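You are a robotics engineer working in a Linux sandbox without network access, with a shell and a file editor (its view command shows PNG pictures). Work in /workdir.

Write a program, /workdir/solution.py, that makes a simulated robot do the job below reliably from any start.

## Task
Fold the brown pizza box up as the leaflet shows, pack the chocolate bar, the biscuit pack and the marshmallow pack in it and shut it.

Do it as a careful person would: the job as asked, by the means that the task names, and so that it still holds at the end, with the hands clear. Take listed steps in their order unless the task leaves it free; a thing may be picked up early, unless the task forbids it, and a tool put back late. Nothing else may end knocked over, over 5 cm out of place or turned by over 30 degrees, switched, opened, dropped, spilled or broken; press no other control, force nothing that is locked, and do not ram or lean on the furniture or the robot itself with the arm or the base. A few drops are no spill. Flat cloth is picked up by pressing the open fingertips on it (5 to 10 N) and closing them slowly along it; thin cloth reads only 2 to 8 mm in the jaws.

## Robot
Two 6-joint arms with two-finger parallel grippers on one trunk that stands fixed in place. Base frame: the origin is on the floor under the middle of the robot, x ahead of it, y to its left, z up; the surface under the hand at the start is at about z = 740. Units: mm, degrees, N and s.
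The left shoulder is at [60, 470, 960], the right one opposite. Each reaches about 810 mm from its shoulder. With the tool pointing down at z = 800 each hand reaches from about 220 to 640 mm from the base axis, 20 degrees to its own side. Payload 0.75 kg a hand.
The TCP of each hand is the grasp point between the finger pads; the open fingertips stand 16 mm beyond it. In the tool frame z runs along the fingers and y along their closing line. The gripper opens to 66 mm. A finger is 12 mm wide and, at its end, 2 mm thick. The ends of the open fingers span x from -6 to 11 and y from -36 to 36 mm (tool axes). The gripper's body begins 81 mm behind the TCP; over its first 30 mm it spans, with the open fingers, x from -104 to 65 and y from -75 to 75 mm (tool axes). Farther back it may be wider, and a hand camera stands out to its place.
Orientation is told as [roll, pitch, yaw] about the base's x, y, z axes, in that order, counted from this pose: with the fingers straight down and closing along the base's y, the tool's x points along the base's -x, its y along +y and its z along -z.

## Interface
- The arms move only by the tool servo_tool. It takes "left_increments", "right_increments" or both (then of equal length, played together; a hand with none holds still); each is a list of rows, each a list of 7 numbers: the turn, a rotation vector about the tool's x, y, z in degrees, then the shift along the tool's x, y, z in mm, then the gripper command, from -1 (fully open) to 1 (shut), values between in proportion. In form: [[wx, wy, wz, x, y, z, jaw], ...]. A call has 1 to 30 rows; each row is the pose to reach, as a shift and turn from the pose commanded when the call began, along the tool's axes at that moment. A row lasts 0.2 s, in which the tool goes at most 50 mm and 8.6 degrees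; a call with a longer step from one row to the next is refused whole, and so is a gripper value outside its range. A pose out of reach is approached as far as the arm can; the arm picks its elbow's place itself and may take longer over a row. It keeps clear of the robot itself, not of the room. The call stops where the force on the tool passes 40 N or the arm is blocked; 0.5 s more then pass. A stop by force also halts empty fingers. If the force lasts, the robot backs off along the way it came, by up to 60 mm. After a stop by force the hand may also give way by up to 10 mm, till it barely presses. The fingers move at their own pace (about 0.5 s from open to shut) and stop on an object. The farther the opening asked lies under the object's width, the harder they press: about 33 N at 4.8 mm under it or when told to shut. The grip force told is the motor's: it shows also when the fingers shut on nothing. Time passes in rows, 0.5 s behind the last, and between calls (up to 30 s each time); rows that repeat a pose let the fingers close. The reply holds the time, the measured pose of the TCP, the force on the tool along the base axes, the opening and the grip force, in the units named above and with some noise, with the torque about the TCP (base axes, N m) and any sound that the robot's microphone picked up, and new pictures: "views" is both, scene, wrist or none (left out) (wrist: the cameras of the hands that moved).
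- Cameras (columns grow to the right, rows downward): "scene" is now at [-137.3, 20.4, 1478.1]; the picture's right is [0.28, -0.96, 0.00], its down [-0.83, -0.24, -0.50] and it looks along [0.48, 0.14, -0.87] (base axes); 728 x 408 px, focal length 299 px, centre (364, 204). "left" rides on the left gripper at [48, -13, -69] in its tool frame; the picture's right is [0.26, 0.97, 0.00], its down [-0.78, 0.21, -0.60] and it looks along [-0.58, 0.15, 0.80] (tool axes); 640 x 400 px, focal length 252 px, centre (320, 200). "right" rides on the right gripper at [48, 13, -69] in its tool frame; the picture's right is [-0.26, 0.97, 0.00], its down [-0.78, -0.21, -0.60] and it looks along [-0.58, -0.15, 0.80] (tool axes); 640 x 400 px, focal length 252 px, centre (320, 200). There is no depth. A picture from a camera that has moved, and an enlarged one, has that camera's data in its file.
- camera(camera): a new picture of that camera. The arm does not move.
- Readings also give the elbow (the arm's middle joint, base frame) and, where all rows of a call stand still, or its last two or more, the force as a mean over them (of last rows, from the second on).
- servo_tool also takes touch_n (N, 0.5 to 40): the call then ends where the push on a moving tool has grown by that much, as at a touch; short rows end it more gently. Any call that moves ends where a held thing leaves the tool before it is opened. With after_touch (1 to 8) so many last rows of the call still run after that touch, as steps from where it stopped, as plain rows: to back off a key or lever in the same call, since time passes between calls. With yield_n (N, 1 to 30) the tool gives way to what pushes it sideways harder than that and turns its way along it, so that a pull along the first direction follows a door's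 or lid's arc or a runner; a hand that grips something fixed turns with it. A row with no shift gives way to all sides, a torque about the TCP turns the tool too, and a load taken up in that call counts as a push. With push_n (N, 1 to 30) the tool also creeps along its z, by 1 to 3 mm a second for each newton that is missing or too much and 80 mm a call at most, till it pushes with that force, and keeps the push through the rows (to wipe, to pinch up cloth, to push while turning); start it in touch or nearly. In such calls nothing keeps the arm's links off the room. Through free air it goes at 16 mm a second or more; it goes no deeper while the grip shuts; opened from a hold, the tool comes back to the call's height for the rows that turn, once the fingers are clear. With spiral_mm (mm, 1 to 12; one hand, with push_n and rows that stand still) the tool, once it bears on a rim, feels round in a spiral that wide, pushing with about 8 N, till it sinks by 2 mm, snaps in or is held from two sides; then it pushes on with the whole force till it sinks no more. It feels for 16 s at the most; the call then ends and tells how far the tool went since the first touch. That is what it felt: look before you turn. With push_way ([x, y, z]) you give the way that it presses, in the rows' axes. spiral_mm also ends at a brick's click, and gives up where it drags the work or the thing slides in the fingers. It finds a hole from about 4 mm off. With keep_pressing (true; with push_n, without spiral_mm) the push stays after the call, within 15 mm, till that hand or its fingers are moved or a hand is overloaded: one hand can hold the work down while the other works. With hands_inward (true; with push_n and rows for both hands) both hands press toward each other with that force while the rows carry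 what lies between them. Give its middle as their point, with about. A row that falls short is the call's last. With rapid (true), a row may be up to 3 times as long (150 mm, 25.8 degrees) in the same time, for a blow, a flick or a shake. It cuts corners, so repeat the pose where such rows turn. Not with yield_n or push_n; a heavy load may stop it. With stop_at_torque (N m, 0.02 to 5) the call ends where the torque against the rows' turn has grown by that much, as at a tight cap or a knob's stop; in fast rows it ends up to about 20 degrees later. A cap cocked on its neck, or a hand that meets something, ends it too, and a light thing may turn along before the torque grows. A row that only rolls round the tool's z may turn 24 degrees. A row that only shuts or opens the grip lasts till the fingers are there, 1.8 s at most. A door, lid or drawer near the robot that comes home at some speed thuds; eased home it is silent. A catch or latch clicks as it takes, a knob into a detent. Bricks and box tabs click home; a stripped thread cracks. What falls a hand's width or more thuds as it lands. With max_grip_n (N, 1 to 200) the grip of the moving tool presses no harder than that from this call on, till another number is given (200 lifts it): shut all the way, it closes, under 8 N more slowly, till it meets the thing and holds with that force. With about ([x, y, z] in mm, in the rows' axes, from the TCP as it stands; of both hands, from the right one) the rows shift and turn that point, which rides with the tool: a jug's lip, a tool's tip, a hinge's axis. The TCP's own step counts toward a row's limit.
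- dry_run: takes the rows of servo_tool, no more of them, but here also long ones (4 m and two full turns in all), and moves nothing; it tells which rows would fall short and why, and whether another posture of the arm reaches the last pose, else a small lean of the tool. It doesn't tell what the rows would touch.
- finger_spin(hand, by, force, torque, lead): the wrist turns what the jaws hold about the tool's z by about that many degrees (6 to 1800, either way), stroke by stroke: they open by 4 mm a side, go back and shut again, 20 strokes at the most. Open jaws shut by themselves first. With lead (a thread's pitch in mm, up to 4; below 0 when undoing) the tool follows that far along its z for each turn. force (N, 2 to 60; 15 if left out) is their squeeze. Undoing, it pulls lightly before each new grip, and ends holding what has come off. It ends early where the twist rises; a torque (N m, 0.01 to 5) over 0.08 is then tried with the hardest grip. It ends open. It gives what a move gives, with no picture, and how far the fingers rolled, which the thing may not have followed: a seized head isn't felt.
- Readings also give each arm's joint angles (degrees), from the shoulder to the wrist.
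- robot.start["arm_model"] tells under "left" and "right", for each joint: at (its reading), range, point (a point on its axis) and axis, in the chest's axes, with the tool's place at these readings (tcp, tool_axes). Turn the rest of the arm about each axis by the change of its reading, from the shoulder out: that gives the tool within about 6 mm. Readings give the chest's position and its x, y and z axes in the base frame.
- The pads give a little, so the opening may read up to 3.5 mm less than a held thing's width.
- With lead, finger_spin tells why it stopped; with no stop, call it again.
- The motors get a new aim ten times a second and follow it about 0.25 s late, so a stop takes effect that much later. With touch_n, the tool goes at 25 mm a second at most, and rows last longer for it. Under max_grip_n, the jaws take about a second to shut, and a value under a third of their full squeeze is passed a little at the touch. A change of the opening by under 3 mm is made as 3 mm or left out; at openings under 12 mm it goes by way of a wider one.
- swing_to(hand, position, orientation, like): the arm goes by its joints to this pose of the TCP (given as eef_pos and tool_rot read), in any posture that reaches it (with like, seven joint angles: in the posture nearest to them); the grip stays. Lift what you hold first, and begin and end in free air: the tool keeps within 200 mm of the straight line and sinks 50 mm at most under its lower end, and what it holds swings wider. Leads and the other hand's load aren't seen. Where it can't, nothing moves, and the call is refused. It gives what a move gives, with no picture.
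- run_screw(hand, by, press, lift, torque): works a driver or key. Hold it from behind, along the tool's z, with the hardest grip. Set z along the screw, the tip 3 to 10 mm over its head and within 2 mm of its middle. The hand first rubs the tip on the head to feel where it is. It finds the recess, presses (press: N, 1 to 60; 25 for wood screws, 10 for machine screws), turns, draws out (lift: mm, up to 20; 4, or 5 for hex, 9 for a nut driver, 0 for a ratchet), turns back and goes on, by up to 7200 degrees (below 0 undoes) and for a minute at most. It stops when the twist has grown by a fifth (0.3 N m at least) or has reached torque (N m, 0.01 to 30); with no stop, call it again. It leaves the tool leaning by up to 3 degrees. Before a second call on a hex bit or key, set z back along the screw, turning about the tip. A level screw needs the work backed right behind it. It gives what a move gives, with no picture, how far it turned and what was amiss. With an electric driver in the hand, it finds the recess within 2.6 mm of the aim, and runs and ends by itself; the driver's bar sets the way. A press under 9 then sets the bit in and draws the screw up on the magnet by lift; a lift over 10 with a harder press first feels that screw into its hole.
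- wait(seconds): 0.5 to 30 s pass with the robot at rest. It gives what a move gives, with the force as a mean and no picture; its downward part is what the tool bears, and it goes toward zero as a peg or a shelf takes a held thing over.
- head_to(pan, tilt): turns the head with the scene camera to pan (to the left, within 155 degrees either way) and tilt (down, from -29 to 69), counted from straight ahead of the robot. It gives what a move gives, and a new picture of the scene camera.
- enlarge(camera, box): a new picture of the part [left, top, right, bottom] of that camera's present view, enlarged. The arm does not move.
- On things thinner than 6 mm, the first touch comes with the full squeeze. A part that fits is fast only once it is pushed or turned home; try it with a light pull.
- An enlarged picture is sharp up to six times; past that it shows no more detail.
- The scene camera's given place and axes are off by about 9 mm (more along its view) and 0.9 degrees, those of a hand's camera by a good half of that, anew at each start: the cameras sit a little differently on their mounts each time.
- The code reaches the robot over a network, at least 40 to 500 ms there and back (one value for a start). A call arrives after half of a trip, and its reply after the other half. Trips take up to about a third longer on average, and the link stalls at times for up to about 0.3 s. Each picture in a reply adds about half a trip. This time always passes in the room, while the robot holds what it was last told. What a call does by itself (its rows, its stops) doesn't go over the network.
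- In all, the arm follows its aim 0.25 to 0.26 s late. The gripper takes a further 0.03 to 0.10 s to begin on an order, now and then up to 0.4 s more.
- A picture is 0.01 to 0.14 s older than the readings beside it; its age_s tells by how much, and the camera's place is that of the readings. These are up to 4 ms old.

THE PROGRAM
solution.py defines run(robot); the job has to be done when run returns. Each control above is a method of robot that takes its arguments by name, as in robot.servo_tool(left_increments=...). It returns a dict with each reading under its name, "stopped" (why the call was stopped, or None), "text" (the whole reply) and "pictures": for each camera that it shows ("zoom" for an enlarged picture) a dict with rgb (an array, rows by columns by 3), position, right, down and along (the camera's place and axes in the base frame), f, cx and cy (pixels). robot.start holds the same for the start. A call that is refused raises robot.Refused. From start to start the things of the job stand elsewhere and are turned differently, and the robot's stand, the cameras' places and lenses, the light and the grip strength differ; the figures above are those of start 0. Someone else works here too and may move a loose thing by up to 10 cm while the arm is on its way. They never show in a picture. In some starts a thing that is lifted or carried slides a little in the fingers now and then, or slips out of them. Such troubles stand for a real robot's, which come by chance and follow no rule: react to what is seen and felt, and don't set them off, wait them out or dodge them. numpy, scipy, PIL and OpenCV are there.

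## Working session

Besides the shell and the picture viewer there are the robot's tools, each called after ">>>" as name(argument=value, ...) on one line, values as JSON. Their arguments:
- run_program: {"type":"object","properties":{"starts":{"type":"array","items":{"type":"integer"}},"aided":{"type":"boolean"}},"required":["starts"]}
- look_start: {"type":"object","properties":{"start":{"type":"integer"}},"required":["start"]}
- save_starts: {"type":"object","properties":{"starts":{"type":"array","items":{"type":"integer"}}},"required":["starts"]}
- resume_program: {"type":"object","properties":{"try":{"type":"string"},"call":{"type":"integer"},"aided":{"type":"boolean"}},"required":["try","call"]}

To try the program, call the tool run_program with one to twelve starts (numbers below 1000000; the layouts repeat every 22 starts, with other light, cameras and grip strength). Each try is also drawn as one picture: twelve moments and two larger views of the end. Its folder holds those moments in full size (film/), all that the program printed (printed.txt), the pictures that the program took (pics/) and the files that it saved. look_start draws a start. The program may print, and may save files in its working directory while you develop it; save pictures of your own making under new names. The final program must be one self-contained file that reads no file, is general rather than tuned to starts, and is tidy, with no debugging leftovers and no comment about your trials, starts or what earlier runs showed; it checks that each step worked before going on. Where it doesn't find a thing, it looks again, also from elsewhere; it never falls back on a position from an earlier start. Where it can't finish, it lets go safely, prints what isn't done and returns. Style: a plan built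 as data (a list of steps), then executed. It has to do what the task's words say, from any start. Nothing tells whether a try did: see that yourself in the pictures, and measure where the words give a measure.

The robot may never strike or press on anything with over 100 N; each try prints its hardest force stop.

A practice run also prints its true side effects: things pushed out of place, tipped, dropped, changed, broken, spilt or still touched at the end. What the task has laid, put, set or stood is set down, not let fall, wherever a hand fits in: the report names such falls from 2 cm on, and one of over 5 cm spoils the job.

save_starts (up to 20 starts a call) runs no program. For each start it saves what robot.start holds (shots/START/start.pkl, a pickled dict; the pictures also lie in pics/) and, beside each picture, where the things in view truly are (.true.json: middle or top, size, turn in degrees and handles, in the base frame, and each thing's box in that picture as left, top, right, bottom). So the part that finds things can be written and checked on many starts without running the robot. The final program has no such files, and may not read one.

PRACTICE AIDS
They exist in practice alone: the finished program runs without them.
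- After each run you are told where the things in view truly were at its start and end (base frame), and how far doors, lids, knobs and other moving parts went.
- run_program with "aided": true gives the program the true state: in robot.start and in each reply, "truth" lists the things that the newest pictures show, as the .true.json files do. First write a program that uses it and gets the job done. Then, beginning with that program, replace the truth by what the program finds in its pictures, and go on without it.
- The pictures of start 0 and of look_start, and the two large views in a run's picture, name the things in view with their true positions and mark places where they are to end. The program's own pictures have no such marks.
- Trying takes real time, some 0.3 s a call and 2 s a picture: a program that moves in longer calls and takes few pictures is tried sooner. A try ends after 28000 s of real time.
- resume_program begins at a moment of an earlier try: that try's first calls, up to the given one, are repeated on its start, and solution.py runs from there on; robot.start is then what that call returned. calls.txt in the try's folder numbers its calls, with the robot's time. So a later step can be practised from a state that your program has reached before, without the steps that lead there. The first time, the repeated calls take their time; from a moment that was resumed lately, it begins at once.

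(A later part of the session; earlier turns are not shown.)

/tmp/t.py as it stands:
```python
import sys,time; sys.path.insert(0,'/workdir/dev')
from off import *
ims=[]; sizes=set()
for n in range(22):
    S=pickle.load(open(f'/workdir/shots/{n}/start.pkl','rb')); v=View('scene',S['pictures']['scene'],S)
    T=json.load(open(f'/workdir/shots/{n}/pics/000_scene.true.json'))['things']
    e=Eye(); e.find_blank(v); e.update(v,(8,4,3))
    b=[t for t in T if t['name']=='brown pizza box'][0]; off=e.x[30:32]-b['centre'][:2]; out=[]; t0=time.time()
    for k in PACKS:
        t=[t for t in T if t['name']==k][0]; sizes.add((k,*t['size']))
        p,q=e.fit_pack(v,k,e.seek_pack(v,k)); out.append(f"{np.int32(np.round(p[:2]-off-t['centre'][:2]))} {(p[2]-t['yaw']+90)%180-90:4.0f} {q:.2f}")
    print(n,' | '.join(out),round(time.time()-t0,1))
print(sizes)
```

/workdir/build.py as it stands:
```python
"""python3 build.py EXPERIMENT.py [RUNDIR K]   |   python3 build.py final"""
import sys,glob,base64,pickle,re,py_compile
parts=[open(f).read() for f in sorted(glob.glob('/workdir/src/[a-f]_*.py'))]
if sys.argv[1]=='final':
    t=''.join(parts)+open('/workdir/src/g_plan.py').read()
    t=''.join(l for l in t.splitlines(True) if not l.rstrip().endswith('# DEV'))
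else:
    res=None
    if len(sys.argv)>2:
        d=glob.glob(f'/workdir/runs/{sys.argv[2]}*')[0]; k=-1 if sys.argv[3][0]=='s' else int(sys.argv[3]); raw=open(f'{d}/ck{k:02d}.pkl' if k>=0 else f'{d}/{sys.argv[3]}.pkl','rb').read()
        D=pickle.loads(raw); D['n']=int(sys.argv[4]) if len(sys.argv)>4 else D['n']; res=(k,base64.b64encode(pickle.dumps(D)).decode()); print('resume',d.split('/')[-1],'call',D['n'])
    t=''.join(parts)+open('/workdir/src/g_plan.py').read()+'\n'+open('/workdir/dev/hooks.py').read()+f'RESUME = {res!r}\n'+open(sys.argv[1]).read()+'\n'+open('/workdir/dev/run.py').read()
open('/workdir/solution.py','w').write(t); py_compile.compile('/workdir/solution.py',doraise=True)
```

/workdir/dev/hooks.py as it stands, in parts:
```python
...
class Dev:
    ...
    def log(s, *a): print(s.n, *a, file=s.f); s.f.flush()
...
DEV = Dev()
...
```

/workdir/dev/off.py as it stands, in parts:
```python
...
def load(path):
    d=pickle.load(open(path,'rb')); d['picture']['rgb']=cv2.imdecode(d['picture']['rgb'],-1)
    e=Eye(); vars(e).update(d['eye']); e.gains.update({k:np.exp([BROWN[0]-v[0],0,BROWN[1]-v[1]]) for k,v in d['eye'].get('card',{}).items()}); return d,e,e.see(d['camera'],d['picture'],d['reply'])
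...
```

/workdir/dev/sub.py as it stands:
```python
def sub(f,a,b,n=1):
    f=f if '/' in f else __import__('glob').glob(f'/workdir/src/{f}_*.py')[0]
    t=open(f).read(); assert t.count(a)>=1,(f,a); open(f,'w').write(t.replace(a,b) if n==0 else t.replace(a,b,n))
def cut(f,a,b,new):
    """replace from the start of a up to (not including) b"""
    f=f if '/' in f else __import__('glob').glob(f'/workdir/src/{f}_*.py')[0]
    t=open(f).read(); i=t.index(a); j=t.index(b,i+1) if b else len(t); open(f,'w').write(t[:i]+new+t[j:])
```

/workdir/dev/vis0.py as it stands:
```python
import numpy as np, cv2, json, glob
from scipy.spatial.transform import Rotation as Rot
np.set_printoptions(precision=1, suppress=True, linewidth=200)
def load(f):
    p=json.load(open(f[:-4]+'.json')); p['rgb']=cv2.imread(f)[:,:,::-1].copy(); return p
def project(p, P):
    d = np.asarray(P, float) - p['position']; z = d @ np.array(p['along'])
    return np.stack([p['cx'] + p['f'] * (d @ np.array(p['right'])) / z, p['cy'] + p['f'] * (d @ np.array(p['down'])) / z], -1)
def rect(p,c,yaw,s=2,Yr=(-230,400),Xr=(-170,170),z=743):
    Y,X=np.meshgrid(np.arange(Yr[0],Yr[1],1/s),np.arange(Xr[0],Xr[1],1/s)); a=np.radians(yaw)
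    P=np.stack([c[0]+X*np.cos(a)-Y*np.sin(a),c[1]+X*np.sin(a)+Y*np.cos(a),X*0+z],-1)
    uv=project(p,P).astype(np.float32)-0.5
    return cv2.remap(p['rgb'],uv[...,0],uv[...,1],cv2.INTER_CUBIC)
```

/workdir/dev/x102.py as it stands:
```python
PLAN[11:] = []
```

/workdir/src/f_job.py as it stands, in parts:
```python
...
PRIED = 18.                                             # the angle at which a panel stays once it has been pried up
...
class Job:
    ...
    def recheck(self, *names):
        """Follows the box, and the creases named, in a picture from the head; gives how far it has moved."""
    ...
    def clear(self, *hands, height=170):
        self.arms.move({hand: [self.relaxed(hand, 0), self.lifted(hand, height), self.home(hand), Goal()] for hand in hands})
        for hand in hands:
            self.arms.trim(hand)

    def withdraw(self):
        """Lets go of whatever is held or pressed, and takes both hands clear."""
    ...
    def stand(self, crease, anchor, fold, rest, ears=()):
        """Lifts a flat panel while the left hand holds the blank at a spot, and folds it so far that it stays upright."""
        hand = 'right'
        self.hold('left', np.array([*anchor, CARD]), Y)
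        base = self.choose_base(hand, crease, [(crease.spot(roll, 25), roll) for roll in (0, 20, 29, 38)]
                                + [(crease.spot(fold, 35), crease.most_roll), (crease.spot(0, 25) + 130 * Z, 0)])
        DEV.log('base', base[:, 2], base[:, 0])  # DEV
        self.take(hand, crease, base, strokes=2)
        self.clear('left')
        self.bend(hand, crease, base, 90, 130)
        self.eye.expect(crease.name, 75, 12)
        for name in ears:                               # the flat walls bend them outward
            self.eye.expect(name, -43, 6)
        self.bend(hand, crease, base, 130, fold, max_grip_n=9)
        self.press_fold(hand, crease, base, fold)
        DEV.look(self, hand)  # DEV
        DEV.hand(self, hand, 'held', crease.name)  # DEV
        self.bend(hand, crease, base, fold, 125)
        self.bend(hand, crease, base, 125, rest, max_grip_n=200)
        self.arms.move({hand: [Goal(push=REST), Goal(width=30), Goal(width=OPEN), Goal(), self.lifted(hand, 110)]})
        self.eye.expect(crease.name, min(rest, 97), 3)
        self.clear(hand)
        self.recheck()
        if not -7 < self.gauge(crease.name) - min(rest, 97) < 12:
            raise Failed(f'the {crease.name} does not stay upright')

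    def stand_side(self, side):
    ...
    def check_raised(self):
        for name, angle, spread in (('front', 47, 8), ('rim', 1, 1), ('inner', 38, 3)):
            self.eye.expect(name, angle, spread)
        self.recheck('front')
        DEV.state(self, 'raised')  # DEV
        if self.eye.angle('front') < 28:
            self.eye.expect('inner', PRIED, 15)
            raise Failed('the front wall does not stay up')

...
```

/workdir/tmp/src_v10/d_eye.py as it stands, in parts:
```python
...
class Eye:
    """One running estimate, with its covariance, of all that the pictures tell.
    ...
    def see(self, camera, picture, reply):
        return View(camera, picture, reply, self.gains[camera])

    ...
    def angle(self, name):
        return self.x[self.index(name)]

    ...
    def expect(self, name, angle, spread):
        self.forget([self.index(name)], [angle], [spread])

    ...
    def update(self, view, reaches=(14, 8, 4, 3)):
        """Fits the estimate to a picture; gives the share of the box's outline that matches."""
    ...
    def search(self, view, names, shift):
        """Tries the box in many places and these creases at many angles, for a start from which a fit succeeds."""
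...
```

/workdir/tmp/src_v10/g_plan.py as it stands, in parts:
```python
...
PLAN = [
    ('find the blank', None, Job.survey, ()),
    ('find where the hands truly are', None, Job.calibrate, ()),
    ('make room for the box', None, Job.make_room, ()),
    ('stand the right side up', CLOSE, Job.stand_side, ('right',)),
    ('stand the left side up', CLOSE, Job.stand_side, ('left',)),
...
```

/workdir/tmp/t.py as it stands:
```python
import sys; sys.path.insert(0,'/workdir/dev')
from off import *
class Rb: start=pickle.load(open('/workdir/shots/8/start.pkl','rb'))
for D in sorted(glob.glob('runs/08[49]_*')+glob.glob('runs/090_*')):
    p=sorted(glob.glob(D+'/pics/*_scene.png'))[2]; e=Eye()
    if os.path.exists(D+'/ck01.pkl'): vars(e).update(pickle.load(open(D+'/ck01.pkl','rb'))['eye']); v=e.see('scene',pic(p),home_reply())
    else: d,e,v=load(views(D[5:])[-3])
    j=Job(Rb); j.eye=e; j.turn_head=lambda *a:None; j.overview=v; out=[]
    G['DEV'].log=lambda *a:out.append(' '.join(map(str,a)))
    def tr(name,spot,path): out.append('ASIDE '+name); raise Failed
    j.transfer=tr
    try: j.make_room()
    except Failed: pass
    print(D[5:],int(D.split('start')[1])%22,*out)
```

>>> resume_program(try="102_start308", call=294, aided=true)

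```text
start 308: the program ran to its end; ended at 910 s after 73 calls; force stops 1, the hardest at 40 N; side effects: none; picture: runs/103_start308/film.png
truly, at the start (base frame, mm): brown pizza box middle [374.0, -32.0, 741.0], turned 157.0 degrees; chocolate bar middle [315.0, 269.0, 748.0], turned -56.0 degrees; brown pizza box inside top [373.0, -34.0, 743.0], turned 157.0 degrees; biscuit pack middle [423.0, 298.0, 751.0], turned -69.0 degrees; marshmallow pack middle [528.0, 350.0, 751.0], turned 77.0 degrees; brown pizza box right side middle [266.0, 14.0, 741.0], turned to -0.0 degrees (shut 90.0, open 0.0); brown pizza box right back ear middle [219.0, -99.0, 741.0], turned to 0.0 degrees (shut 90.0, open 0.0); brown pizza box back wall middle [326.0, -145.0, 741.0], turned to -0.0 degrees (shut 90.0, open 0.0); brown pizza box right front ear middle [314.0, 126.0, 741.0], turned to -0.0 degrees (shut 90.0, open 0.0); brown pizza box front wall middle [422.0, 81.0, 741.0], turned to -0.0 degrees (shut 90.0, open 0.0); brown pizza box right lid wing middle [181.0, -214.0, 741.0], turned to 0.0 degrees (shut 90.0, open 0.0); brown pizza box left side middle [482.0, -78.0, 741.0], turned to 0.0 degrees (shut 90.0, open 0.0); brown pizza box lid middle [281.0, -252.0, 741.0], turned to -0.0 degrees (shut 90.0, open 0.0); brown pizza box left back ear middle [434.0, -190.0, 741.0], turned to 0.0 degrees (shut 90.0, open 0.0); brown pizza box inner wall middle [444.0, 133.0, 741.0], turned to 0.0 degrees (shut 90.0, open 0.0); brown pizza box wall top middle [433.0, 107.0, 741.0], turned to 0.0 degrees (shut 90.0, open 0.0)
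truly, at the end (base frame, mm): brown pizza box middle [429.0, -41.0, 742.0], turned 179.0 degrees; chocolate bar middle [315.0, 269.0, 748.0], turned -56.0 degrees; brown pizza box inside top [429.0, -43.0, 743.0], turned 179.0 degrees; biscuit pack middle [423.0, 298.0, 751.0], turned -69.0 degrees; marshmallow pack middle [528.0, 350.0, 751.0], turned 77.0 degrees; brown pizza box right lid wing middle [318.0, -282.0, 742.0], turned to 0.1 degrees (shut 90.0, open 0.0); brown pizza box lid flap middle [423.0, -393.0, 742.0], turned to 0.3 degrees (shut 90.0, open 0.0); brown pizza box lid middle [425.0, -280.0, 741.0], turned to 0.0 degrees (shut 90.0, open 0.0); brown pizza box right back ear middle [365.0, -136.0, 767.0], turned to 83.9 degrees (shut 90.0, open 0.0); brown pizza box left lid wing middle [532.0, -285.0, 742.0], turned to 0.1 degrees (shut 90.0, open 0.0); brown pizza box back wall middle [427.0, -163.0, 742.0], turned to -0.0 degrees (shut 90.0, open 0.0); brown pizza box wall top middle [431.0, 53.0, 793.0], turned to 88.4 degrees (shut 90.0, open 0.0); brown pizza box front wall middle [431.0, 56.0, 767.0], turned to 89.5 degrees (shut 90.0, open 0.0); brown pizza box inner wall middle [431.0, 49.0, 768.0], turned to 90.8 degrees (shut 90.0, open 0.0); brown pizza box left back ear middle [490.0, -136.0, 766.0], turned to 87.6 degrees (shut 90.0, open 0.0)
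truly, parts that move: brown pizza box right side turns from 90 (shut) to 0 (open) degrees: -0 at the start, -0 to 160.6 on the way, 90.3 at the end; brown pizza box right back ear turns from 90 (shut) to 0 (open) degrees: 0 at the start, -72.9 to 149 on the way, 83.9 at the end; brown pizza box back wall turns from 90 (shut) to 0 (open) degrees: -0 at the start, -2.3 to 0.4 on the way, -0 at the end; brown pizza box right front ear turns from 90 (shut) to 0 (open) degrees: -0 at the start, -72.5 to 149.1 on the way, 89.6 at the end; brown pizza box front wall turns from 90 (shut) to 0 (open) degrees: -0 at the start, -0.1 to 90.6 on the way, 89.5 at the end; brown pizza box right lid wing turns from 90 (shut) to 0 (open) degrees: 0 at the start, 0 to 0.2 on the way, 0.1 at the end; brown pizza box left side turns from 90 (shut) to 0 (open) degrees: 0 at the start, 0 to 159.9 on the way, 91.1 at the end; brown pizza box lid turns from 90 (shut) to 0 (open) degrees: -0 at the start, -1.2 to 0.3 on the way, 0 at the end
```

```bash
cd /workdir; ./L 103 330 400 190
```

```text
331 stage l [7 -199 5] [6 -146 1] F [2 -3 27] w 53.2 g 12.3 inner 12.5
332 stage l [7 -199 10] [6 -147 1] F [4 -5 28] w 52.9 g 11.4 inner 16.1
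333 stage l [7 -198 15] [6 -147 1] F [4 -4 26] w 53.1 g 13.4 inner 20.9
334 stage l [7 -196 20] [5 -147 2] F [7 -9 31] w 52.4 g 11.7 inner 23.4
335 STOP stopped in row 11 (left hand): the held thing left the tool; the commanded pose is now the measured one
336 stage l [1 -188 32] [0 -155 5] F [7 -9 22] w 42.0 g 6.1 inner 43.7
337 rolled l [0 -208 28] [1 -142 29] F [-3 5 -2] w 66.0 g 0.1 inner 19.1
338 pried box [425.3 -41.7 179.3] 0.86 [428.0, -41.0, 742.0] 179.0 0 inner 19~1/19 rfe 88~3/84 rbe 84~2/84 ls 93~0/92 lfe 89~2/86 lbe 88~1/88
339 pinched l [-4 -155 43] [-4 -153 43] F [3 -4 2] w 1.9 g 33.2 inner 74.1
341 up l [-2 -80 97] [-2 -78 97] F [0 1 3] w 2.1 g 33.5 front 90.5 rim -0.5 inner 21.1 rfe 90.0 rs 89.0
343 left l [2 -94 134] [2 -46 135] F [4 -6 0] w 47.9 g 0.1 front 49.2 rim 0.5 inner 36.7 rfe 86.3 rs 89.0
345 raised box [426.1 -42.7 179.1] 0.97 [429.0, -42.0, 742.0] 179.0 0 front 49~1/49 inner 37~2/37 rfe 88~3/86 rbe 84~2/84 ls 93~0/91 lfe 89~2/88 lbe 88~1/88
345 ck9 box [426.1 -42.7 179.1] 0.97 [429.0, -42.0, 742.0] 179.0 0 front 49~1/49 inner 37~2/37 rfe 88~3/86 rbe 84~2/84 ls 93~0/91 lfe 89~2/88 lbe 88~1/88
345 == 10 roll the inner wall over and lock its tabs t 842.0
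347 over l [-56 -65 38] [-56 -99 14] F [0 -1 4] w 41.5 g 2.1 front 83.2 rim 11.4 inner 118.2 rfe 89.2 rs 89.0 lfe 89.3 ls 90.8
349 shut l [-56 -88 19] [-56 -96 19] F [5 -5 0] w 7.9 g 31.3 front 90.6 rim 57.8 inner 121.5 rfe 90.0 rs 89.0 lfe 90.0 ls 91.1
356 miss [65. -93. 56.] [0.9 -1.1 2.4]
357 eased l [-56 -89 17] [-56 -97 17] F [2 -1 1] w 7.9 g 31.9 front 90.5 rim 60.2 inner 119.3
358 TEXT ['heard: click, click']
358 eased l [-56 -88 17] [-56 -97 17] F [-1 1 1] w 9.0 g 6.3 front 90.5 rim 79.7 inner 100.7
359 eased l [-56 -87 16] [-56 -99 16] F [-2 3 0] w 12.0 g 0.1 front 90.5 rim 82.6 inner 97.7
359 top r [66 -93 56] [66 -93 56] F [-2 -2 22] w 0.0 g 25.4 front 90.5 rim 82.6 inner 97.7
363 home r [66 -92 55] [66 -92 55] F [-2 0 32] w 0.0 g 25.6 front 90.5 rim 89.7 inner 90.6
367 ck10 box [426.1 -41.5 179.2] 0.91 [429.0, -41.0, 742.0] 179.0 0 rbe 84~2/84 lbe 88~1/88
367 END t 909.4
```

```bash
cd /workdir && cat > dev/x103.py <<'EOF'
def probe(job):
    job.clear('left')
    try: job.check_raised()
    except Failed as e: DEV.log('failed as it should', e); job.withdraw(); job.recheck()
PLAN[10:] = [('probe', None, probe, ()), PLAN[9], PLAN[10]]
EOF
python3 build.py dev/x103.py 102_start308 9
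```

```text
resume 102_start308 call 360
```

>>> resume_program(try="102_start308", call=360, aided=true)

```text
start 308: the program ran to its end; ended at 1044 s after 57 calls; force stops 1, the hardest at 41 N; side effects: none; picture: runs/104_start308/film.png
truly, at the start (base frame, mm): brown pizza box middle [374.0, -32.0, 741.0], turned 157.0 degrees; chocolate bar middle [315.0, 269.0, 748.0], turned -56.0 degrees; brown pizza box inside top [373.0, -34.0, 743.0], turned 157.0 degrees; biscuit pack middle [423.0, 298.0, 751.0], turned -69.0 degrees; marshmallow pack middle [528.0, 350.0, 751.0], turned 77.0 degrees; brown pizza box right side middle [266.0, 14.0, 741.0], turned to -0.0 degrees (shut 90.0, open 0.0); brown pizza box right back ear middle [219.0, -99.0, 741.0], turned to 0.0 degrees (shut 90.0, open 0.0); brown pizza box back wall middle [326.0, -145.0, 741.0], turned to -0.0 degrees (shut 90.0, open 0.0); brown pizza box right front ear middle [314.0, 126.0, 741.0], turned to -0.0 degrees (shut 90.0, open 0.0); brown pizza box front wall middle [422.0, 81.0, 741.0], turned to -0.0 degrees (shut 90.0, open 0.0); brown pizza box right lid wing middle [181.0, -214.0, 741.0], turned to 0.0 degrees (shut 90.0, open 0.0); brown pizza box left side middle [482.0, -78.0, 741.0], turned to 0.0 degrees (shut 90.0, open 0.0); brown pizza box lid middle [281.0, -252.0, 741.0], turned to -0.0 degrees (shut 90.0, open 0.0); brown pizza box left back ear middle [434.0, -190.0, 741.0], turned to 0.0 degrees (shut 90.0, open 0.0); brown pizza box inner wall middle [444.0, 133.0, 741.0], turned to 0.0 degrees (shut 90.0, open 0.0); brown pizza box wall top middle [433.0, 107.0, 741.0], turned to 0.0 degrees (shut 90.0, open 0.0)
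truly, at the end (base frame, mm): brown pizza box middle [427.0, -43.0, 742.0], turned -180.0 degrees; chocolate bar middle [315.0, 269.0, 748.0], turned -56.0 degrees; brown pizza box inside top [427.0, -45.0, 743.0], turned -180.0 degrees; biscuit pack middle [423.0, 298.0, 751.0], turned -69.0 degrees; marshmallow pack middle [528.0, 350.0, 751.0], turned 77.0 degrees; brown pizza box right lid wing middle [321.0, -286.0, 742.0], turned to 0.1 degrees (shut 90.0, open 0.0); brown pizza box lid flap middle [429.0, -395.0, 742.0], turned to 0.3 degrees (shut 90.0, open 0.0); brown pizza box lid middle [428.0, -282.0, 742.0], turned to -0.0 degrees (shut 90.0, open 0.0); brown pizza box right back ear middle [364.0, -140.0, 767.0], turned to 83.9 degrees (shut 90.0, open 0.0); brown pizza box left lid wing middle [536.0, -285.0, 742.0], turned to 0.1 degrees (shut 90.0, open 0.0); brown pizza box back wall middle [428.0, -165.0, 742.0], turned to 0.0 degrees (shut 90.0, open 0.0); brown pizza box wall top middle [426.0, 51.0, 793.0], turned to 88.7 degrees (shut 90.0, open 0.0); brown pizza box front wall middle [426.0, 54.0, 767.0], turned to 89.4 degrees (shut 90.0, open 0.0); brown pizza box inner wall middle [426.0, 47.0, 768.0], turned to 90.5 degrees (shut 90.0, open 0.0); brown pizza box left back ear middle [490.0, -137.0, 767.0], turned to 87.5 degrees (shut 90.0, open 0.0)
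truly, parts that move: brown pizza box right side turns from 90 (shut) to 0 (open) degrees: -0 at the start, -0 to 91.6 on the way, 90.1 at the end; brown pizza box right back ear turns from 90 (shut) to 0 (open) degrees: 0 at the start, 0 to 104.2 on the way, 83.9 at the end; brown pizza box back wall turns from 90 (shut) to 0 (open) degrees: -0 at the start, -0 to 5.6 on the way, 0 at the end; brown pizza box right front ear turns from 90 (shut) to 0 (open) degrees: -0 at the start, -0 to 90.1 on the way, 89.6 at the end; brown pizza box front wall turns from 90 (shut) to 0 (open) degrees: -0 at the start, -0.1 to 90.6 on the way, 89.4 at the end; brown pizza box right lid wing turns from 90 (shut) to 0 (open) degrees: 0 at the start, 0 to 0.1 on the way, 0.1 at the end; brown pizza box left side turns from 90 (shut) to 0 (open) degrees: 0 at the start, 0 to 91.5 on the way, 90.4 at the end; brown pizza box lid turns from 90 (shut) to 0 (open) degrees: -0 at the start, -0 to -0 on the way, -0 at the end
```

```bash
cd /workdir; ./L 104 330 600 190
```

```text
361 == 10 probe t 873.5
363 raised box [429.2 -59.3 178.3] 0.97 [432.0, -59.0, 742.0] 178.0 0 front 22~1/21 rim 1~1/1 inner 39~2/39 rfe 88~3/84 rbe 84~2/90 ls 93~0/90 lfe 89~2/87
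363 failed as it should the front wall does not stay up
366 ck10 box [429.4 -59.4 178.3] 0.98 [432.0, -59.0, 742.0] 178.0 0 front 22~1/21 rim 1~1/1 inner 38~2/39 rfe 88~3/84 rbe 84~2/84 ls 93~0/90 lfe 89~2/87 lbe 88~1/88
366 == 11 raise the front wall t 891.2
370 hold [0. 3.7 -9.3] l [-33 5 2] [33 5 2] F [-5 7 9] w 65.8 g 0.0
375 hold [0. -6.2 -7.9] r [9 217 0] [-57 217 0] F [-6 -3 8] w 65.8 g 0.0
377 dragged [-6.9 6.9 1.9] [4 -7 9] [-4 -6 14] [-0.6 -2.2 0.8] [1.3 9.9 3.3]
379 dragged [-4.5 1.9 1. ] [1 -1 8] [-3 -6 14] [-1.8 -3.4 0.8] [0.3 11.9 3.2]
381 dragged box [422.5 -46. 181. ] 0.99 [426.0, -46.0, 742.0] 181.0 0 front 22~0/21 rim 1~1/1 inner 38~1/39 rfe 88~3/84 rbe 84~2/84 ls 93~0/90 lfe 89~2/87 lbe 88~1/88
386 hold [0. -6.2 -7.9] r [35 126 0] [-31 125 0] F [-1 -4 21] w 65.8 g 0.5
389 pried box [422.4 -46. 181. ] 0.96 [426.0, -46.0, 742.0] 181.0 0 front 22~0/21 rim 1~1/1 inner 38~1/39 rfe 88~3/84 rbe 84~2/84 ls 93~0/90 lfe 88~2/87 lbe 88~1/88
390 pinched l [2 -154 39] [2 -151 39] F [3 -5 1] w 3.4 g 7.2 inner 58.8
391 pinched anew l [2 -151 40] [2 -149 40] F [2 -2 0] w 1.9 g 33.0 inner 62.4
393 up l [0 -83 94] [0 -81 94] F [9 -13 1] w 1.9 g 33.2 front 90.5 rim -1.9 inner 14.2 rfe 90.1 rs 87.8
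395 left l [0 -98 133] [0 -50 133] F [5 -5 0] w 47.9 g 0.0 front 46.6 rim 1.0 inner 35.5 rfe 84.9 rs 87.8
397 raised box [423.2 -46.7 180.7] 0.98 [426.0, -46.0, 742.0] 181.0 0 front 46~1/47 inner 37~2/36 rfe 88~3/85 rbe 84~2/84 lfe 88~2/87 lbe 88~1/88
397 ck11 box [423.2 -46.7 180.7] 0.98 [426.0, -46.0, 742.0] 181.0 0 front 46~1/47 inner 37~2/36 rfe 88~3/85 rbe 84~2/84 lfe 88~2/87 lbe 88~1/88
397 == 12 roll the inner wall over and lock its tabs t 978.6
399 over l [-58 -66 34] [-57 -100 11] F [0 0 4] w 40.9 g 1.6 front 86.6 rim 11.1 inner 124.1 rfe 89.3 rs 87.8 lfe 89.4 ls 89.9
401 shut l [-55 -88 17] [-55 -96 17] F [1 -1 -1] w 7.9 g 29.2 front 90.6 rim 57.7 inner 121.6 rfe 90.0 rs 87.8 lfe 90.0 ls 90.3
407 miss [65. -95.8 56. ] [1. -1.5 2.2]
408 eased l [-58 -91 16] [-58 -99 16] F [0 0 0] w 8.1 g 28.6 front 90.5 rim 60.2 inner 119.3
409 eased l [-58 -91 16] [-58 -100 16] F [1 -2 0] w 9.0 g 7.6 front 90.5 rim 74.8 inner 105.5
410 TEXT ['heard: click, click']
410 eased l [-58 -89 16] [-58 -101 16] F [1 -2 0] w 12.0 g 0.1 front 90.5 rim 82.8 inner 97.4
410 top r [66 -95 56] [66 -95 56] F [-3 -7 22] w 0.0 g 25.4 front 90.5 rim 82.8 inner 97.4
413 home r [66 -95 55] [66 -95 55] F [-4 -6 35] w 0.0 g 25.5 front 90.6 rim 89.9 inner 90.5
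417 ck12 box [423.7 -43.6 180.6] 0.98 [427.0, -43.0, 742.0] 180.0 0 rbe 84~2/84 lbe 88~1/88
417 END t 1043.5
```

```bash
cd /workdir && cat > tmp/e.py <<'EOF'
exec(open('dev/sub.py').read())
sub('f', """        self.clear(hand)
        self.check_raised()

    def check_raised(self):
""", """        self.clear(hand)
""")
sub('f', """            self.eye.expect('inner', PRIED, 15)
""", "")
EOF
python3 tmp/e.py && python3 build.py dev/x102.py 102_start308 9
```

```text
resume 102_start308 call 360
```

>>> resume_program(try="102_start308", call=360, aided=true)

```text
start 308: the program ran to its end; ended at 1183 s after 120 calls; force stops 1, the hardest at 40 N; side effects: none; picture: runs/105_start308/film.png
truly, at the start (base frame, mm): brown pizza box middle [374.0, -32.0, 741.0], turned 157.0 degrees; chocolate bar middle [315.0, 269.0, 748.0], turned -56.0 degrees; brown pizza box inside top [373.0, -34.0, 743.0], turned 157.0 degrees; biscuit pack middle [423.0, 298.0, 751.0], turned -69.0 degrees; marshmallow pack middle [528.0, 350.0, 751.0], turned 77.0 degrees; brown pizza box right side middle [266.0, 14.0, 741.0], turned to -0.0 degrees (shut 90.0, open 0.0); brown pizza box right back ear middle [219.0, -99.0, 741.0], turned to 0.0 degrees (shut 90.0, open 0.0); brown pizza box back wall middle [326.0, -145.0, 741.0], turned to -0.0 degrees (shut 90.0, open 0.0); brown pizza box right front ear middle [314.0, 126.0, 741.0], turned to -0.0 degrees (shut 90.0, open 0.0); brown pizza box front wall middle [422.0, 81.0, 741.0], turned to -0.0 degrees (shut 90.0, open 0.0); brown pizza box right lid wing middle [181.0, -214.0, 741.0], turned to 0.0 degrees (shut 90.0, open 0.0); brown pizza box left side middle [482.0, -78.0, 741.0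], turned to 0.0 degrees (shut 90.0, open 0.0); brown pizza box lid middle [281.0, -252.0, 741.0], turned to -0.0 degrees (shut 90.0, open 0.0); brown pizza box left back ear middle [434.0, -190.0, 741.0], turned to 0.0 degrees (shut 90.0, open 0.0); brown pizza box inner wall middle [444.0, 133.0, 741.0], turned to 0.0 degrees (shut 90.0, open 0.0); brown pizza box wall top middle [433.0, 107.0, 741.0], turned to 0.0 degrees (shut 90.0, open 0.0)
truly, at the end (base frame, mm): brown pizza box middle [429.0, -58.0, 742.0], turned 164.0 degrees; chocolate bar middle [315.0, 269.0, 748.0], turned -56.0 degrees; brown pizza box inside top [428.0, -60.0, 743.0], turned 164.0 degrees; biscuit pack middle [423.0, 298.0, 751.0], turned -69.0 degrees; marshmallow pack middle [528.0, 350.0, 751.0], turned 77.0 degrees; brown pizza box lid flap middle [330.0, -396.0, 742.0], turned to 0.2 degrees (shut 90.0, open 0.0); brown pizza box lid middle [361.0, -288.0, 741.0], turned to -0.0 degrees (shut 90.0, open 0.0); brown pizza box right lid wing middle [258.0, -261.0, 742.0], turned to 0.2 degrees (shut 90.0, open 0.0); brown pizza box left lid wing middle [463.0, -321.0, 742.0], turned to 0.1 degrees (shut 90.0, open 0.0); brown pizza box right back ear middle [323.0, -129.0, 778.0], turned to 80.8 degrees (shut 90.0, open 0.0); brown pizza box back wall middle [394.0, -176.0, 742.0], turned to -0.0 degrees (shut 90.0, open 0.0); brown pizza box inner wall middle [468.0, 75.0, 811.0], turned to 25.6 degrees (shut 90.0, open 0.0); brown pizza box left back ear middle [463.0, -167.0, 768.0], turned to 87.1 degrees (shut 90.0, open 0.0); brown pizza box right front ear middle [379.0, 57.0, 779.0], turned to 83.9 degrees (shut 90.0, open 0.0); brown pizza box wall top middle [465.0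, 67.0, 784.0], turned to -1.8 degrees (shut 90.0, open 0.0); brown pizza box front wall middle [460.0, 50.0, 762.0], turned to 51.5 degrees (shut 90.0, open 0.0)
truly, parts that move: brown pizza box right side turns from 90 (shut) to 0 (open) degrees: -0 at the start, -0 to 90.4 on the way, 57.9 at the end; brown pizza box right back ear turns from 90 (shut) to 0 (open) degrees: 0 at the start, 0 to 140 on the way, 80.8 at the end; brown pizza box back wall turns from 90 (shut) to 0 (open) degrees: -0 at the start, -2.4 to 11 on the way, -0 at the end; brown pizza box right front ear turns from 90 (shut) to 0 (open) degrees: -0 at the start, -0 to 95.3 on the way, 83.9 at the end; brown pizza box front wall turns from 90 (shut) to 0 (open) degrees: -0 at the start, -0 to 90.5 on the way, 51.5 at the end; brown pizza box right lid wing turns from 90 (shut) to 0 (open) degrees: 0 at the start, 0 to 0.2 on the way, 0.2 at the end; brown pizza box left side turns from 90 (shut) to 0 (open) degrees: 0 at the start, 0 to 90.6 on the way, 89 at the end; brown pizza box lid turns from 90 (shut) to 0 (open) degrees: -0 at the start, -0 to -0 on the way, -0 at the end
roll the inner wall over and lock its tabs: the tabs have not locked
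roll the inner wall over and lock its tabs: a move ended early: stopped in row 4 (right hand): the force on the tool passed its limit at 40 N (the readings are from after the stop); the commanded pose is now the measured one
roll the inner wall over and lock its tabs: the tabs have not locked
```

```bash
cd /workdir; ./L 105 330 600 190
```

```text
361 == 10 roll the inner wall over and lock its tabs t 873.5
367 hold [0. -6.2 -7.9] r [35 127 0] [-31 126 0] F [-2 -1 18] w 65.8 g 0.5
370 over l [-77 -71 75] [-77 -102 51] F [9 -14 29] w 39.3 g 0.0 front 49.1 rim 12.1 inner 110.1 rfe 87.5 rs 88.8 lfe 87.5 ls 90.4
372 shut l [-80 -98 50] [-80 -98 50] F [1 -7 17] w 0.0 g 26.2 front 44.6 rim 11.4 inner 111.9 rfe 87.4 rs 88.8 lfe 87.4 ls 90.6
376 TROUBLE perform roll_inner check_front Failed: the tabs have not locked
376 exc l [180 -401 244] [162 -464 244] F [-3 1 0] w 65.5 g 0.0
376 exc r [100 378 292] [123 317 292] F [-4 -2 1] w 65.7 g 0.1
376 box [436.7 -63.5 175.6] 0.87 [440.0, -63.0, 742.0] 175.0 0 front 25~3/25 rim 33~5/1 inner 72~8/65 rfe 90~1/85 rbe 84~2/84 lfe 90~1/87 lbe 88~1/88
383 hold [0. -6.2 -7.9] r [32 127 0] [-34 127 0] F [-5 -3 20] w 65.5 g 0.2
386 backed l [-62 -59 61] [-60 -102 45] F [7 -7 1] w 46.4 g 4.6 front 45.7 rim 1.8 inner 64.9 rfe 86.1 rs 90.4 lfe 87.2 ls 90.3
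387 STOP stopped in row 8 (left hand): the held thing left the tool; the commanded pose is now the measured one
388 over l [-63 -78 28] [-61 -112 16] F [-5 1 -3] w 35.9 g 2.7 front 51.3 rim 1.3 inner 58.8 rfe 86.4 rs 90.4 lfe 87.1 ls 89.7
390 shut l [-58 -88 27] [-58 -93 27] F [6 -6 1] w 5.1 g 23.5 front 90.3 rim -8.0 inner 12.3 rfe 89.8 rs 90.4 lfe 89.8 ls 90.2
392 STOP stopped in row 9 (right hand): the held thing left the tool; the commanded pose is now the measured one
401 miss [65. -91. 56.] [17.7 21.2 -51.9]
405 miss [65. -95. 56.] [9.6 -7.5 9.5]
406 eased l [-64 -97 25] [-64 -102 25] F [2 -4 1] w 5.4 g 24.0 front 90.4 rim -7.3 inner 1.9
407 eased l [-64 -96 25] [-64 -102 25] F [2 -4 1] w 6.1 g 7.5 front 90.0 rim -7.0 inner 1.9
408 eased l [-59 -88 25] [-60 -100 25] F [0 0 2] w 12.4 g 1.4 front 82.3 rim -2.7 inner 19.4
408 top r [74 -85 27] [74 -85 27] F [0 -1 2] w 0.0 g 25.4 front 82.3 rim -2.7 inner 19.4
412 miss [65. -95. 56.] [17.4 24.8 -51.8]
415 STOP stopped in row 8 (left hand): the held thing left the tool; the commanded pose is now the measured one
424 STOP stopped in row 4 (right hand): the force on the tool passed its limit at 40 N (the readings are from after the stop); th
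424 TROUBLE perform roll_inner lock_tabs press move Stopped: a move ended early: stopped in row 4 (right hand): the force on the tool passed its limit at 40 N (the readings are from after th
424 exc l [-58 -88 25] [-58 -100 25] F [8 -9 0] w 12.6 g 1.7
424 exc r [83 -79 4] [83 -79 4] F [2 3 6] w 0.0 g 24.6
424 box [436.7 -63.5 175.6] 0.68 [436.0, -57.0, 743.0] 169.0 1 front 26~1/83 rim 33~5/-3 inner 72~8/20 rs 90~1/35 rfe 90~1/85 rbe 84~2/84 lbe 88~1/87
433 hold [0. -6.2 -7.9] r [35 126 0] [-31 126 0] F [1 0 21] w 66.0 g 0.1
436 backed l [-58 -58 63] [-58 -100 47] F [7 -6 0] w 45.4 g 1.0 front 81.8 rim -3.3 inner 19.3 rfe 84.9 rs 57.9 lfe 89.1 ls 90.0
437 over l [-53 -72 30] [-53 -106 18] F [-1 1 5] w 35.5 g 1.2 front 62.9 rim -3.3 inner 20.3 rfe 84.0 rs 57.9 lfe 88.1 ls 90.0
439 shut l [-55 -89 22] [-55 -94 22] F [-1 1 1] w 5.0 g 33.5 front 90.2 rim -5.1 inner 9.0 rfe 89.8 rs 57.9 lfe 89.6 ls 90.4
444 miss [65. -92.2 56. ] [8.1 -4.6 9.4]
445 eased l [-58 -95 22] [-58 -100 22] F [-2 0 2] w 5.0 g 33.0 front 90.3 rim -6.3 inner 2.0
446 eased l [-58 -95 22] [-58 -101 22] F [0 0 2] w 5.8 g 7.1 front 90.0 rim -6.1 inner 2.7
447 eased l [-56 -89 21] [-56 -102 21] F [-3 2 1] w 12.6 g 1.2 front 80.8 rim -2.2 inner 18.1
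447 top r [73 -81 30] [73 -81 30] F [0 2 2] w 0.0 g 24.5 front 80.8 rim -2.2 inner 18.1
451 miss [65. -92.2 56. ] [15. 23.6 -51.6]
457 miss [65. -96.2 56. ] [9.1 -6.2 9.2]
458 eased l [-58 -95 22] [-58 -101 22] F [-8 4 3] w 6.0 g 12.1 front 90.0 rim -7.4 inner 11.6
459 eased l [-58 -95 22] [-58 -101 22] F [-6 3 3] w 6.8 g 7.8 front 88.7 rim -7.1 inner 11.1
460 eased l [-58 -92 22] [-58 -103 21] F [-2 1 2] w 10.7 g 1.1 front 83.5 rim -3.1 inner 14.3
460 top r [75 -83 19] [75 -83 19] F [0 -1 2] w 0.0 g 24.2 front 83.5 rim -3.1 inner 14.3
464 miss [65. -96.2 56. ] [14. 22.5 -51.6]
469 miss [65. -100.2 56. ] [8.9 -6.4 9.5]
470 eased l [-59 -95 22] [-59 -101 22] F [-4 0 3] w 6.1 g 18.5 front 90.0 rim -6.2 inner 10.6
471 eased l [-59 -95 22] [-59 -101 22] F [-4 0 1] w 6.1 g 17.3 front 90.0 rim -7.0 inner 10.2
472 eased l [-59 -93 21] [-59 -105 21] F [-9 6 4] w 12.4 g 1.2 front 83.1 rim -2.5 inner 14.7
472 top r [72 -103 65] [72 -103 65] F [2 -3 32] w 0.0 g 24.0 front 83.1 rim -2.5 inner 14.7
472 miss [65. -100.2 56. ] [6.8 -3.6 9. ]
473 eased l [-59 -96 22] [-59 -101 22] F [-2 0 2] w 5.5 g 33.0 front 90.2 rim -7.4 inner 9.9
474 eased l [-59 -95 22] [-59 -101 22] F [-8 4 4] w 6.6 g 7.1 front 89.4 rim -7.2 inner 9.5
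475 eased l [-58 -94 21] [-58 -104 21] F [-4 1 5] w 10.9 g 1.6 front 84.1 rim -3.6 inner 10.0
475 top r [78 -87 16] [78 -87 16] F [0 -1 2] w 0.0 g 24.9 front 84.1 rim -3.6 inner 10.0
479 TROUBLE perform roll_inner check_front Failed: the tabs have not locked
479 exc l [249 -352 239] [244 -418 238] F [-4 0 0] w 66.0 g 0.0
479 exc r [28 367 291] [28 367 291] F [-3 -1 1] w 0.0 g 24.0
479 box [425.3 -58.5 163.7] 0.75 [429.0, -58.0, 742.0] 164.0 0 front 35~4/52 rim 33~5/-2 inner 72~8/26 rs 90~1/58 rfe 90~1/84 rbe 84~2/81 lfe 90~1/87 lbe 87~1/87
480 GAVE UP
480 END t 1182.5
```

```bash
cd /workdir; grep -l "tabs have not locked" runs/*/log.txt; for f in $(grep -l "tabs have not locked" runs/*/log.txt); do echo $f; grep -A3 "tabs have not locked" $f | grep " box" | sed 's/  */ /g; s/\[ /[/g' | cut -c1-150; done; ls runs/105_start308/v*scene.pkl; cat dev/t.py | head -40
```

```text
runs/084_start35/log.txt
runs/086_start35/log.txt
runs/087_start35/log.txt
runs/088_start35/log.txt
runs/105_start308/log.txt
runs/084_start35/log.txt
360 box [424. -45.7 178.8] 0.86 [426.0, -45.0, 742.0] 179.0 0 front 51~1/52 rim 20~10/33 inner 70~10/72 rfe 90~1/86 rbe 84~2/85 lbe 85~1/85
runs/086_start35/log.txt
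348 box [411.8 -57. 179.9] 0.88 [414.0, -56.0, 742.0] 180.0 0 front 50~1/51 rim 33~5/28 inner 72~8/72 rbe 84~2/85 lbe 85~1/85
348 ck0 box [411.8 -57. 179.9] 0.88 [414.0, -56.0, 742.0] 180.0 0 front 50~1/51 rim 33~5/28 inner 72~8/72 rbe 84~2/85 lbe 85~1/85
371 box [407.9 -59. 179. ] 0.76 [410.0, -58.0, 742.0] 179.0 0 front 49~1/51 rim 33~5/23 inner 72~8/72 rbe 84~2/86 lbe 85~1/85
397 box [404.9 -61.6 177.3] 0.77 [407.0, -61.0, 742.0] 177.0 0 front 50~1/51 rim 33~5/25 inner 72~8/72 rbe 84~2/86 lbe 85~1/85
422 box [409.8 -70. 176.6] 0.79 [412.0, -69.0, 742.0] 177.0 0 front 47~1/50 rim 33~5/25 inner 72~8/72 rbe 84~2/86 lbe 85~1/85
runs/087_start35/log.txt
348 box [411.5 -56.7 180.1] 0.9 [414.0, -56.0, 742.0] 180.0 0 front 50~1/51 rim 33~5/29 inner 72~8/72 rbe 84~2/85 lbe 85~1/85
348 ck0 box [411.5 -56.7 180.1] 0.9 [414.0, -56.0, 742.0] 180.0 0 front 50~1/51 rim 33~5/29 inner 72~8/72 rbe 84~2/85 lbe 85~1/85
376 box [415.5 -54.8 177.9] 0.78 [418.0, -54.0, 742.0] 178.0 0 front 52~1/52 rim 33~5/35 inner 72~8/72 rbe 84~2/85 lbe 85~1/85
405 box [418.4 -51.1 177.3] 0.8 [421.0, -50.0, 742.0] 177.0 0 front 53~1/52 rim 33~5/40 inner 72~8/72 rbe 84~2/85 lbe 85~1/85
434 box [424.1 -42.8 176.8] 0.78 [426.0, -42.0, 742.0] 177.0 0 front 52~1/52 rim 33~5/40 inner 72~8/72 rbe 84~2/85 lbe 85~1/85
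runs/088_start35/log.txt
348 box [411.7 -57.1 179.9] 0.88 [414.0, -56.0, 741.0] 180.0 0 front 50~1/51 rim 33~5/28 inner 72~8/72 rbe 84~2/85 lbe 85~1/85
348 ck0 box [411.7 -57.1 179.9] 0.88 [414.0, -56.0, 741.0] 180.0 0 front 50~1/51 rim 33~5/28 inner 72~8/72 rbe 84~2/85 lbe 85~1/85
runs/105_start308/log.txt
376 box [436.7 -63.5 175.6] 0.87 [440.0, -63.0, 742.0] 175.0 0 front 25~3/25 rim 33~5/1 inner 72~8/65 rfe 90~1/85 rbe 84~2/84 lfe 90~1/87 lbe 88~1/88
479 box [425.3 -58.5 163.7] 0.75 [429.0, -58.0, 742.0] 164.0 0 front 35~4/52 rim 33~5/-2 inner 72~8/26 rs 90~1/58 rfe 90~1/84 rbe 84~2/81 lfe 90~1/87 
runs/105_start308/v363_scene.pkl
runs/105_start308/v376_scene.pkl
runs/105_start308/v378_scene.pkl
runs/105_start308/v380_scene.pkl
runs/105_start308/v428_scene.pkl
runs/105_start308/v430_scene.pkl
runs/105_start308/v479_scene.pkl
exec(open('/workdir/dev/vis0.py').read())
ims=[rect(load('runs/003_start0/pics/009_zoom.png'),(374,-32),157)]
for n in ('003','006'): ims.append(rect(load(f'runs/006_start1/pics/{n}_right.png'),(362,-20),-177))
for im in ims:
    im[:]=(255*(im/255)**.6).astype(np.uint8)
    for Y in (-154.2,-147.7,-96.6,96.7,147.5,331): cv2.line(im,(int((Y+230)*2),0),(int((Y+230)*2),680),(255,0,0),1)
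    for X in (-91.5,91.5,143,-143): cv2.line(im,(0,int((X+170)*2)),(1260,int((X+170)*2)),(255,0,0),1)
cv2.imwrite('tmp/a.png',np.vstack(ims)[:,:,::-1])
```

```bash
cd /workdir && cat > tmp/t_in.py <<'EOF'
import glob,pickle,re,sys
src=''.join(open(f).read() for f in sorted(glob.glob('/workdir/src/[a-e]_*.py')))
exec(''.join(l for l in src.splitlines(True) if not l.rstrip().endswith('# DEV')))
np.set_printoptions(precision=1,suppress=True)
for run,calls in (('084_start35',[360]),('086_start35',[348,371,397,422]),('087_start35',[376,405,434]),('105_start308',[376,428,479])):
    for c in calls:
        fs=[f for f in sorted(glob.glob(f'runs/{run}/v*_scene.pkl')) if int(re.search(r'v(\d+)_',f)[1])<=c]
        if not fs: continue
        d=pickle.load(open(fs[-1],'rb')); e=Eye(); vars(e).update(d['eye'])
        if 'card' in vars(e): e.gains={k:np.ones(3) for k in e.ERROR}
        pic=dict(d['picture'],rgb=cv2.imdecode(d['picture']['rgb'],1))
        out=[]
        for rim,inner in ((33,72),(15,90)):
            vars(e).update(pickle.loads(pickle.dumps(d['eye'])))
            e.expect('front',50,10); e.expect('rim',rim,5); e.expect('inner',inner,8)
            v=e.see('scene',pic,d['reply']); e.search(v,['front','inner'],24); sh=e.update(v,reaches=(24,14,8,4,3))
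            out.append('%.0f %.0f (%.2f)'%(e.angle('front'),e.angle('rim')+e.angle('inner'),sh))
        T=d['things']; print(fs[-1],out,'true %.0f %.0f'%(T['front']['now'],T['rim']['now']+T['inner']['now']))
EOF
python3 tmp/t_in.py
```

```text
runs/084_start35/v360_scene.pkl ['54 107 (0.92)', '56 106 (0.92)'] true 52 106
runs/086_start35/v348_scene.pkl ['53 102 (0.95)', '55 101 (0.93)'] true 51 101
runs/086_start35/v371_scene.pkl ['52 97 (0.82)', '54 96 (0.82)'] true 51 96
runs/086_start35/v397_scene.pkl ['52 99 (0.82)', '55 98 (0.82)'] true 51 98
runs/086_start35/v422_scene.pkl ['51 99 (0.84)', '53 98 (0.85)'] true 50 98
runs/087_start35/v376_scene.pkl ['55 108 (0.83)', '57 107 (0.82)'] true 52 107
runs/087_start35/v405_scene.pkl ['55 113 (0.82)', '58 111 (0.80)'] true 52 112
runs/087_start35/v434_scene.pkl ['55 113 (0.82)', '58 112 (0.81)'] true 52 112
runs/105_start308/v376_scene.pkl ['26 63 (0.89)', '25 65 (0.92)'] true 25 66
runs/105_start308/v428_scene.pkl ['31 59 (0.84)', '26 66 (0.84)'] true 52 28
runs/105_start308/v479_scene.pkl ['31 53 (0.81)', '49 29 (0.88)'] true 52 24
```

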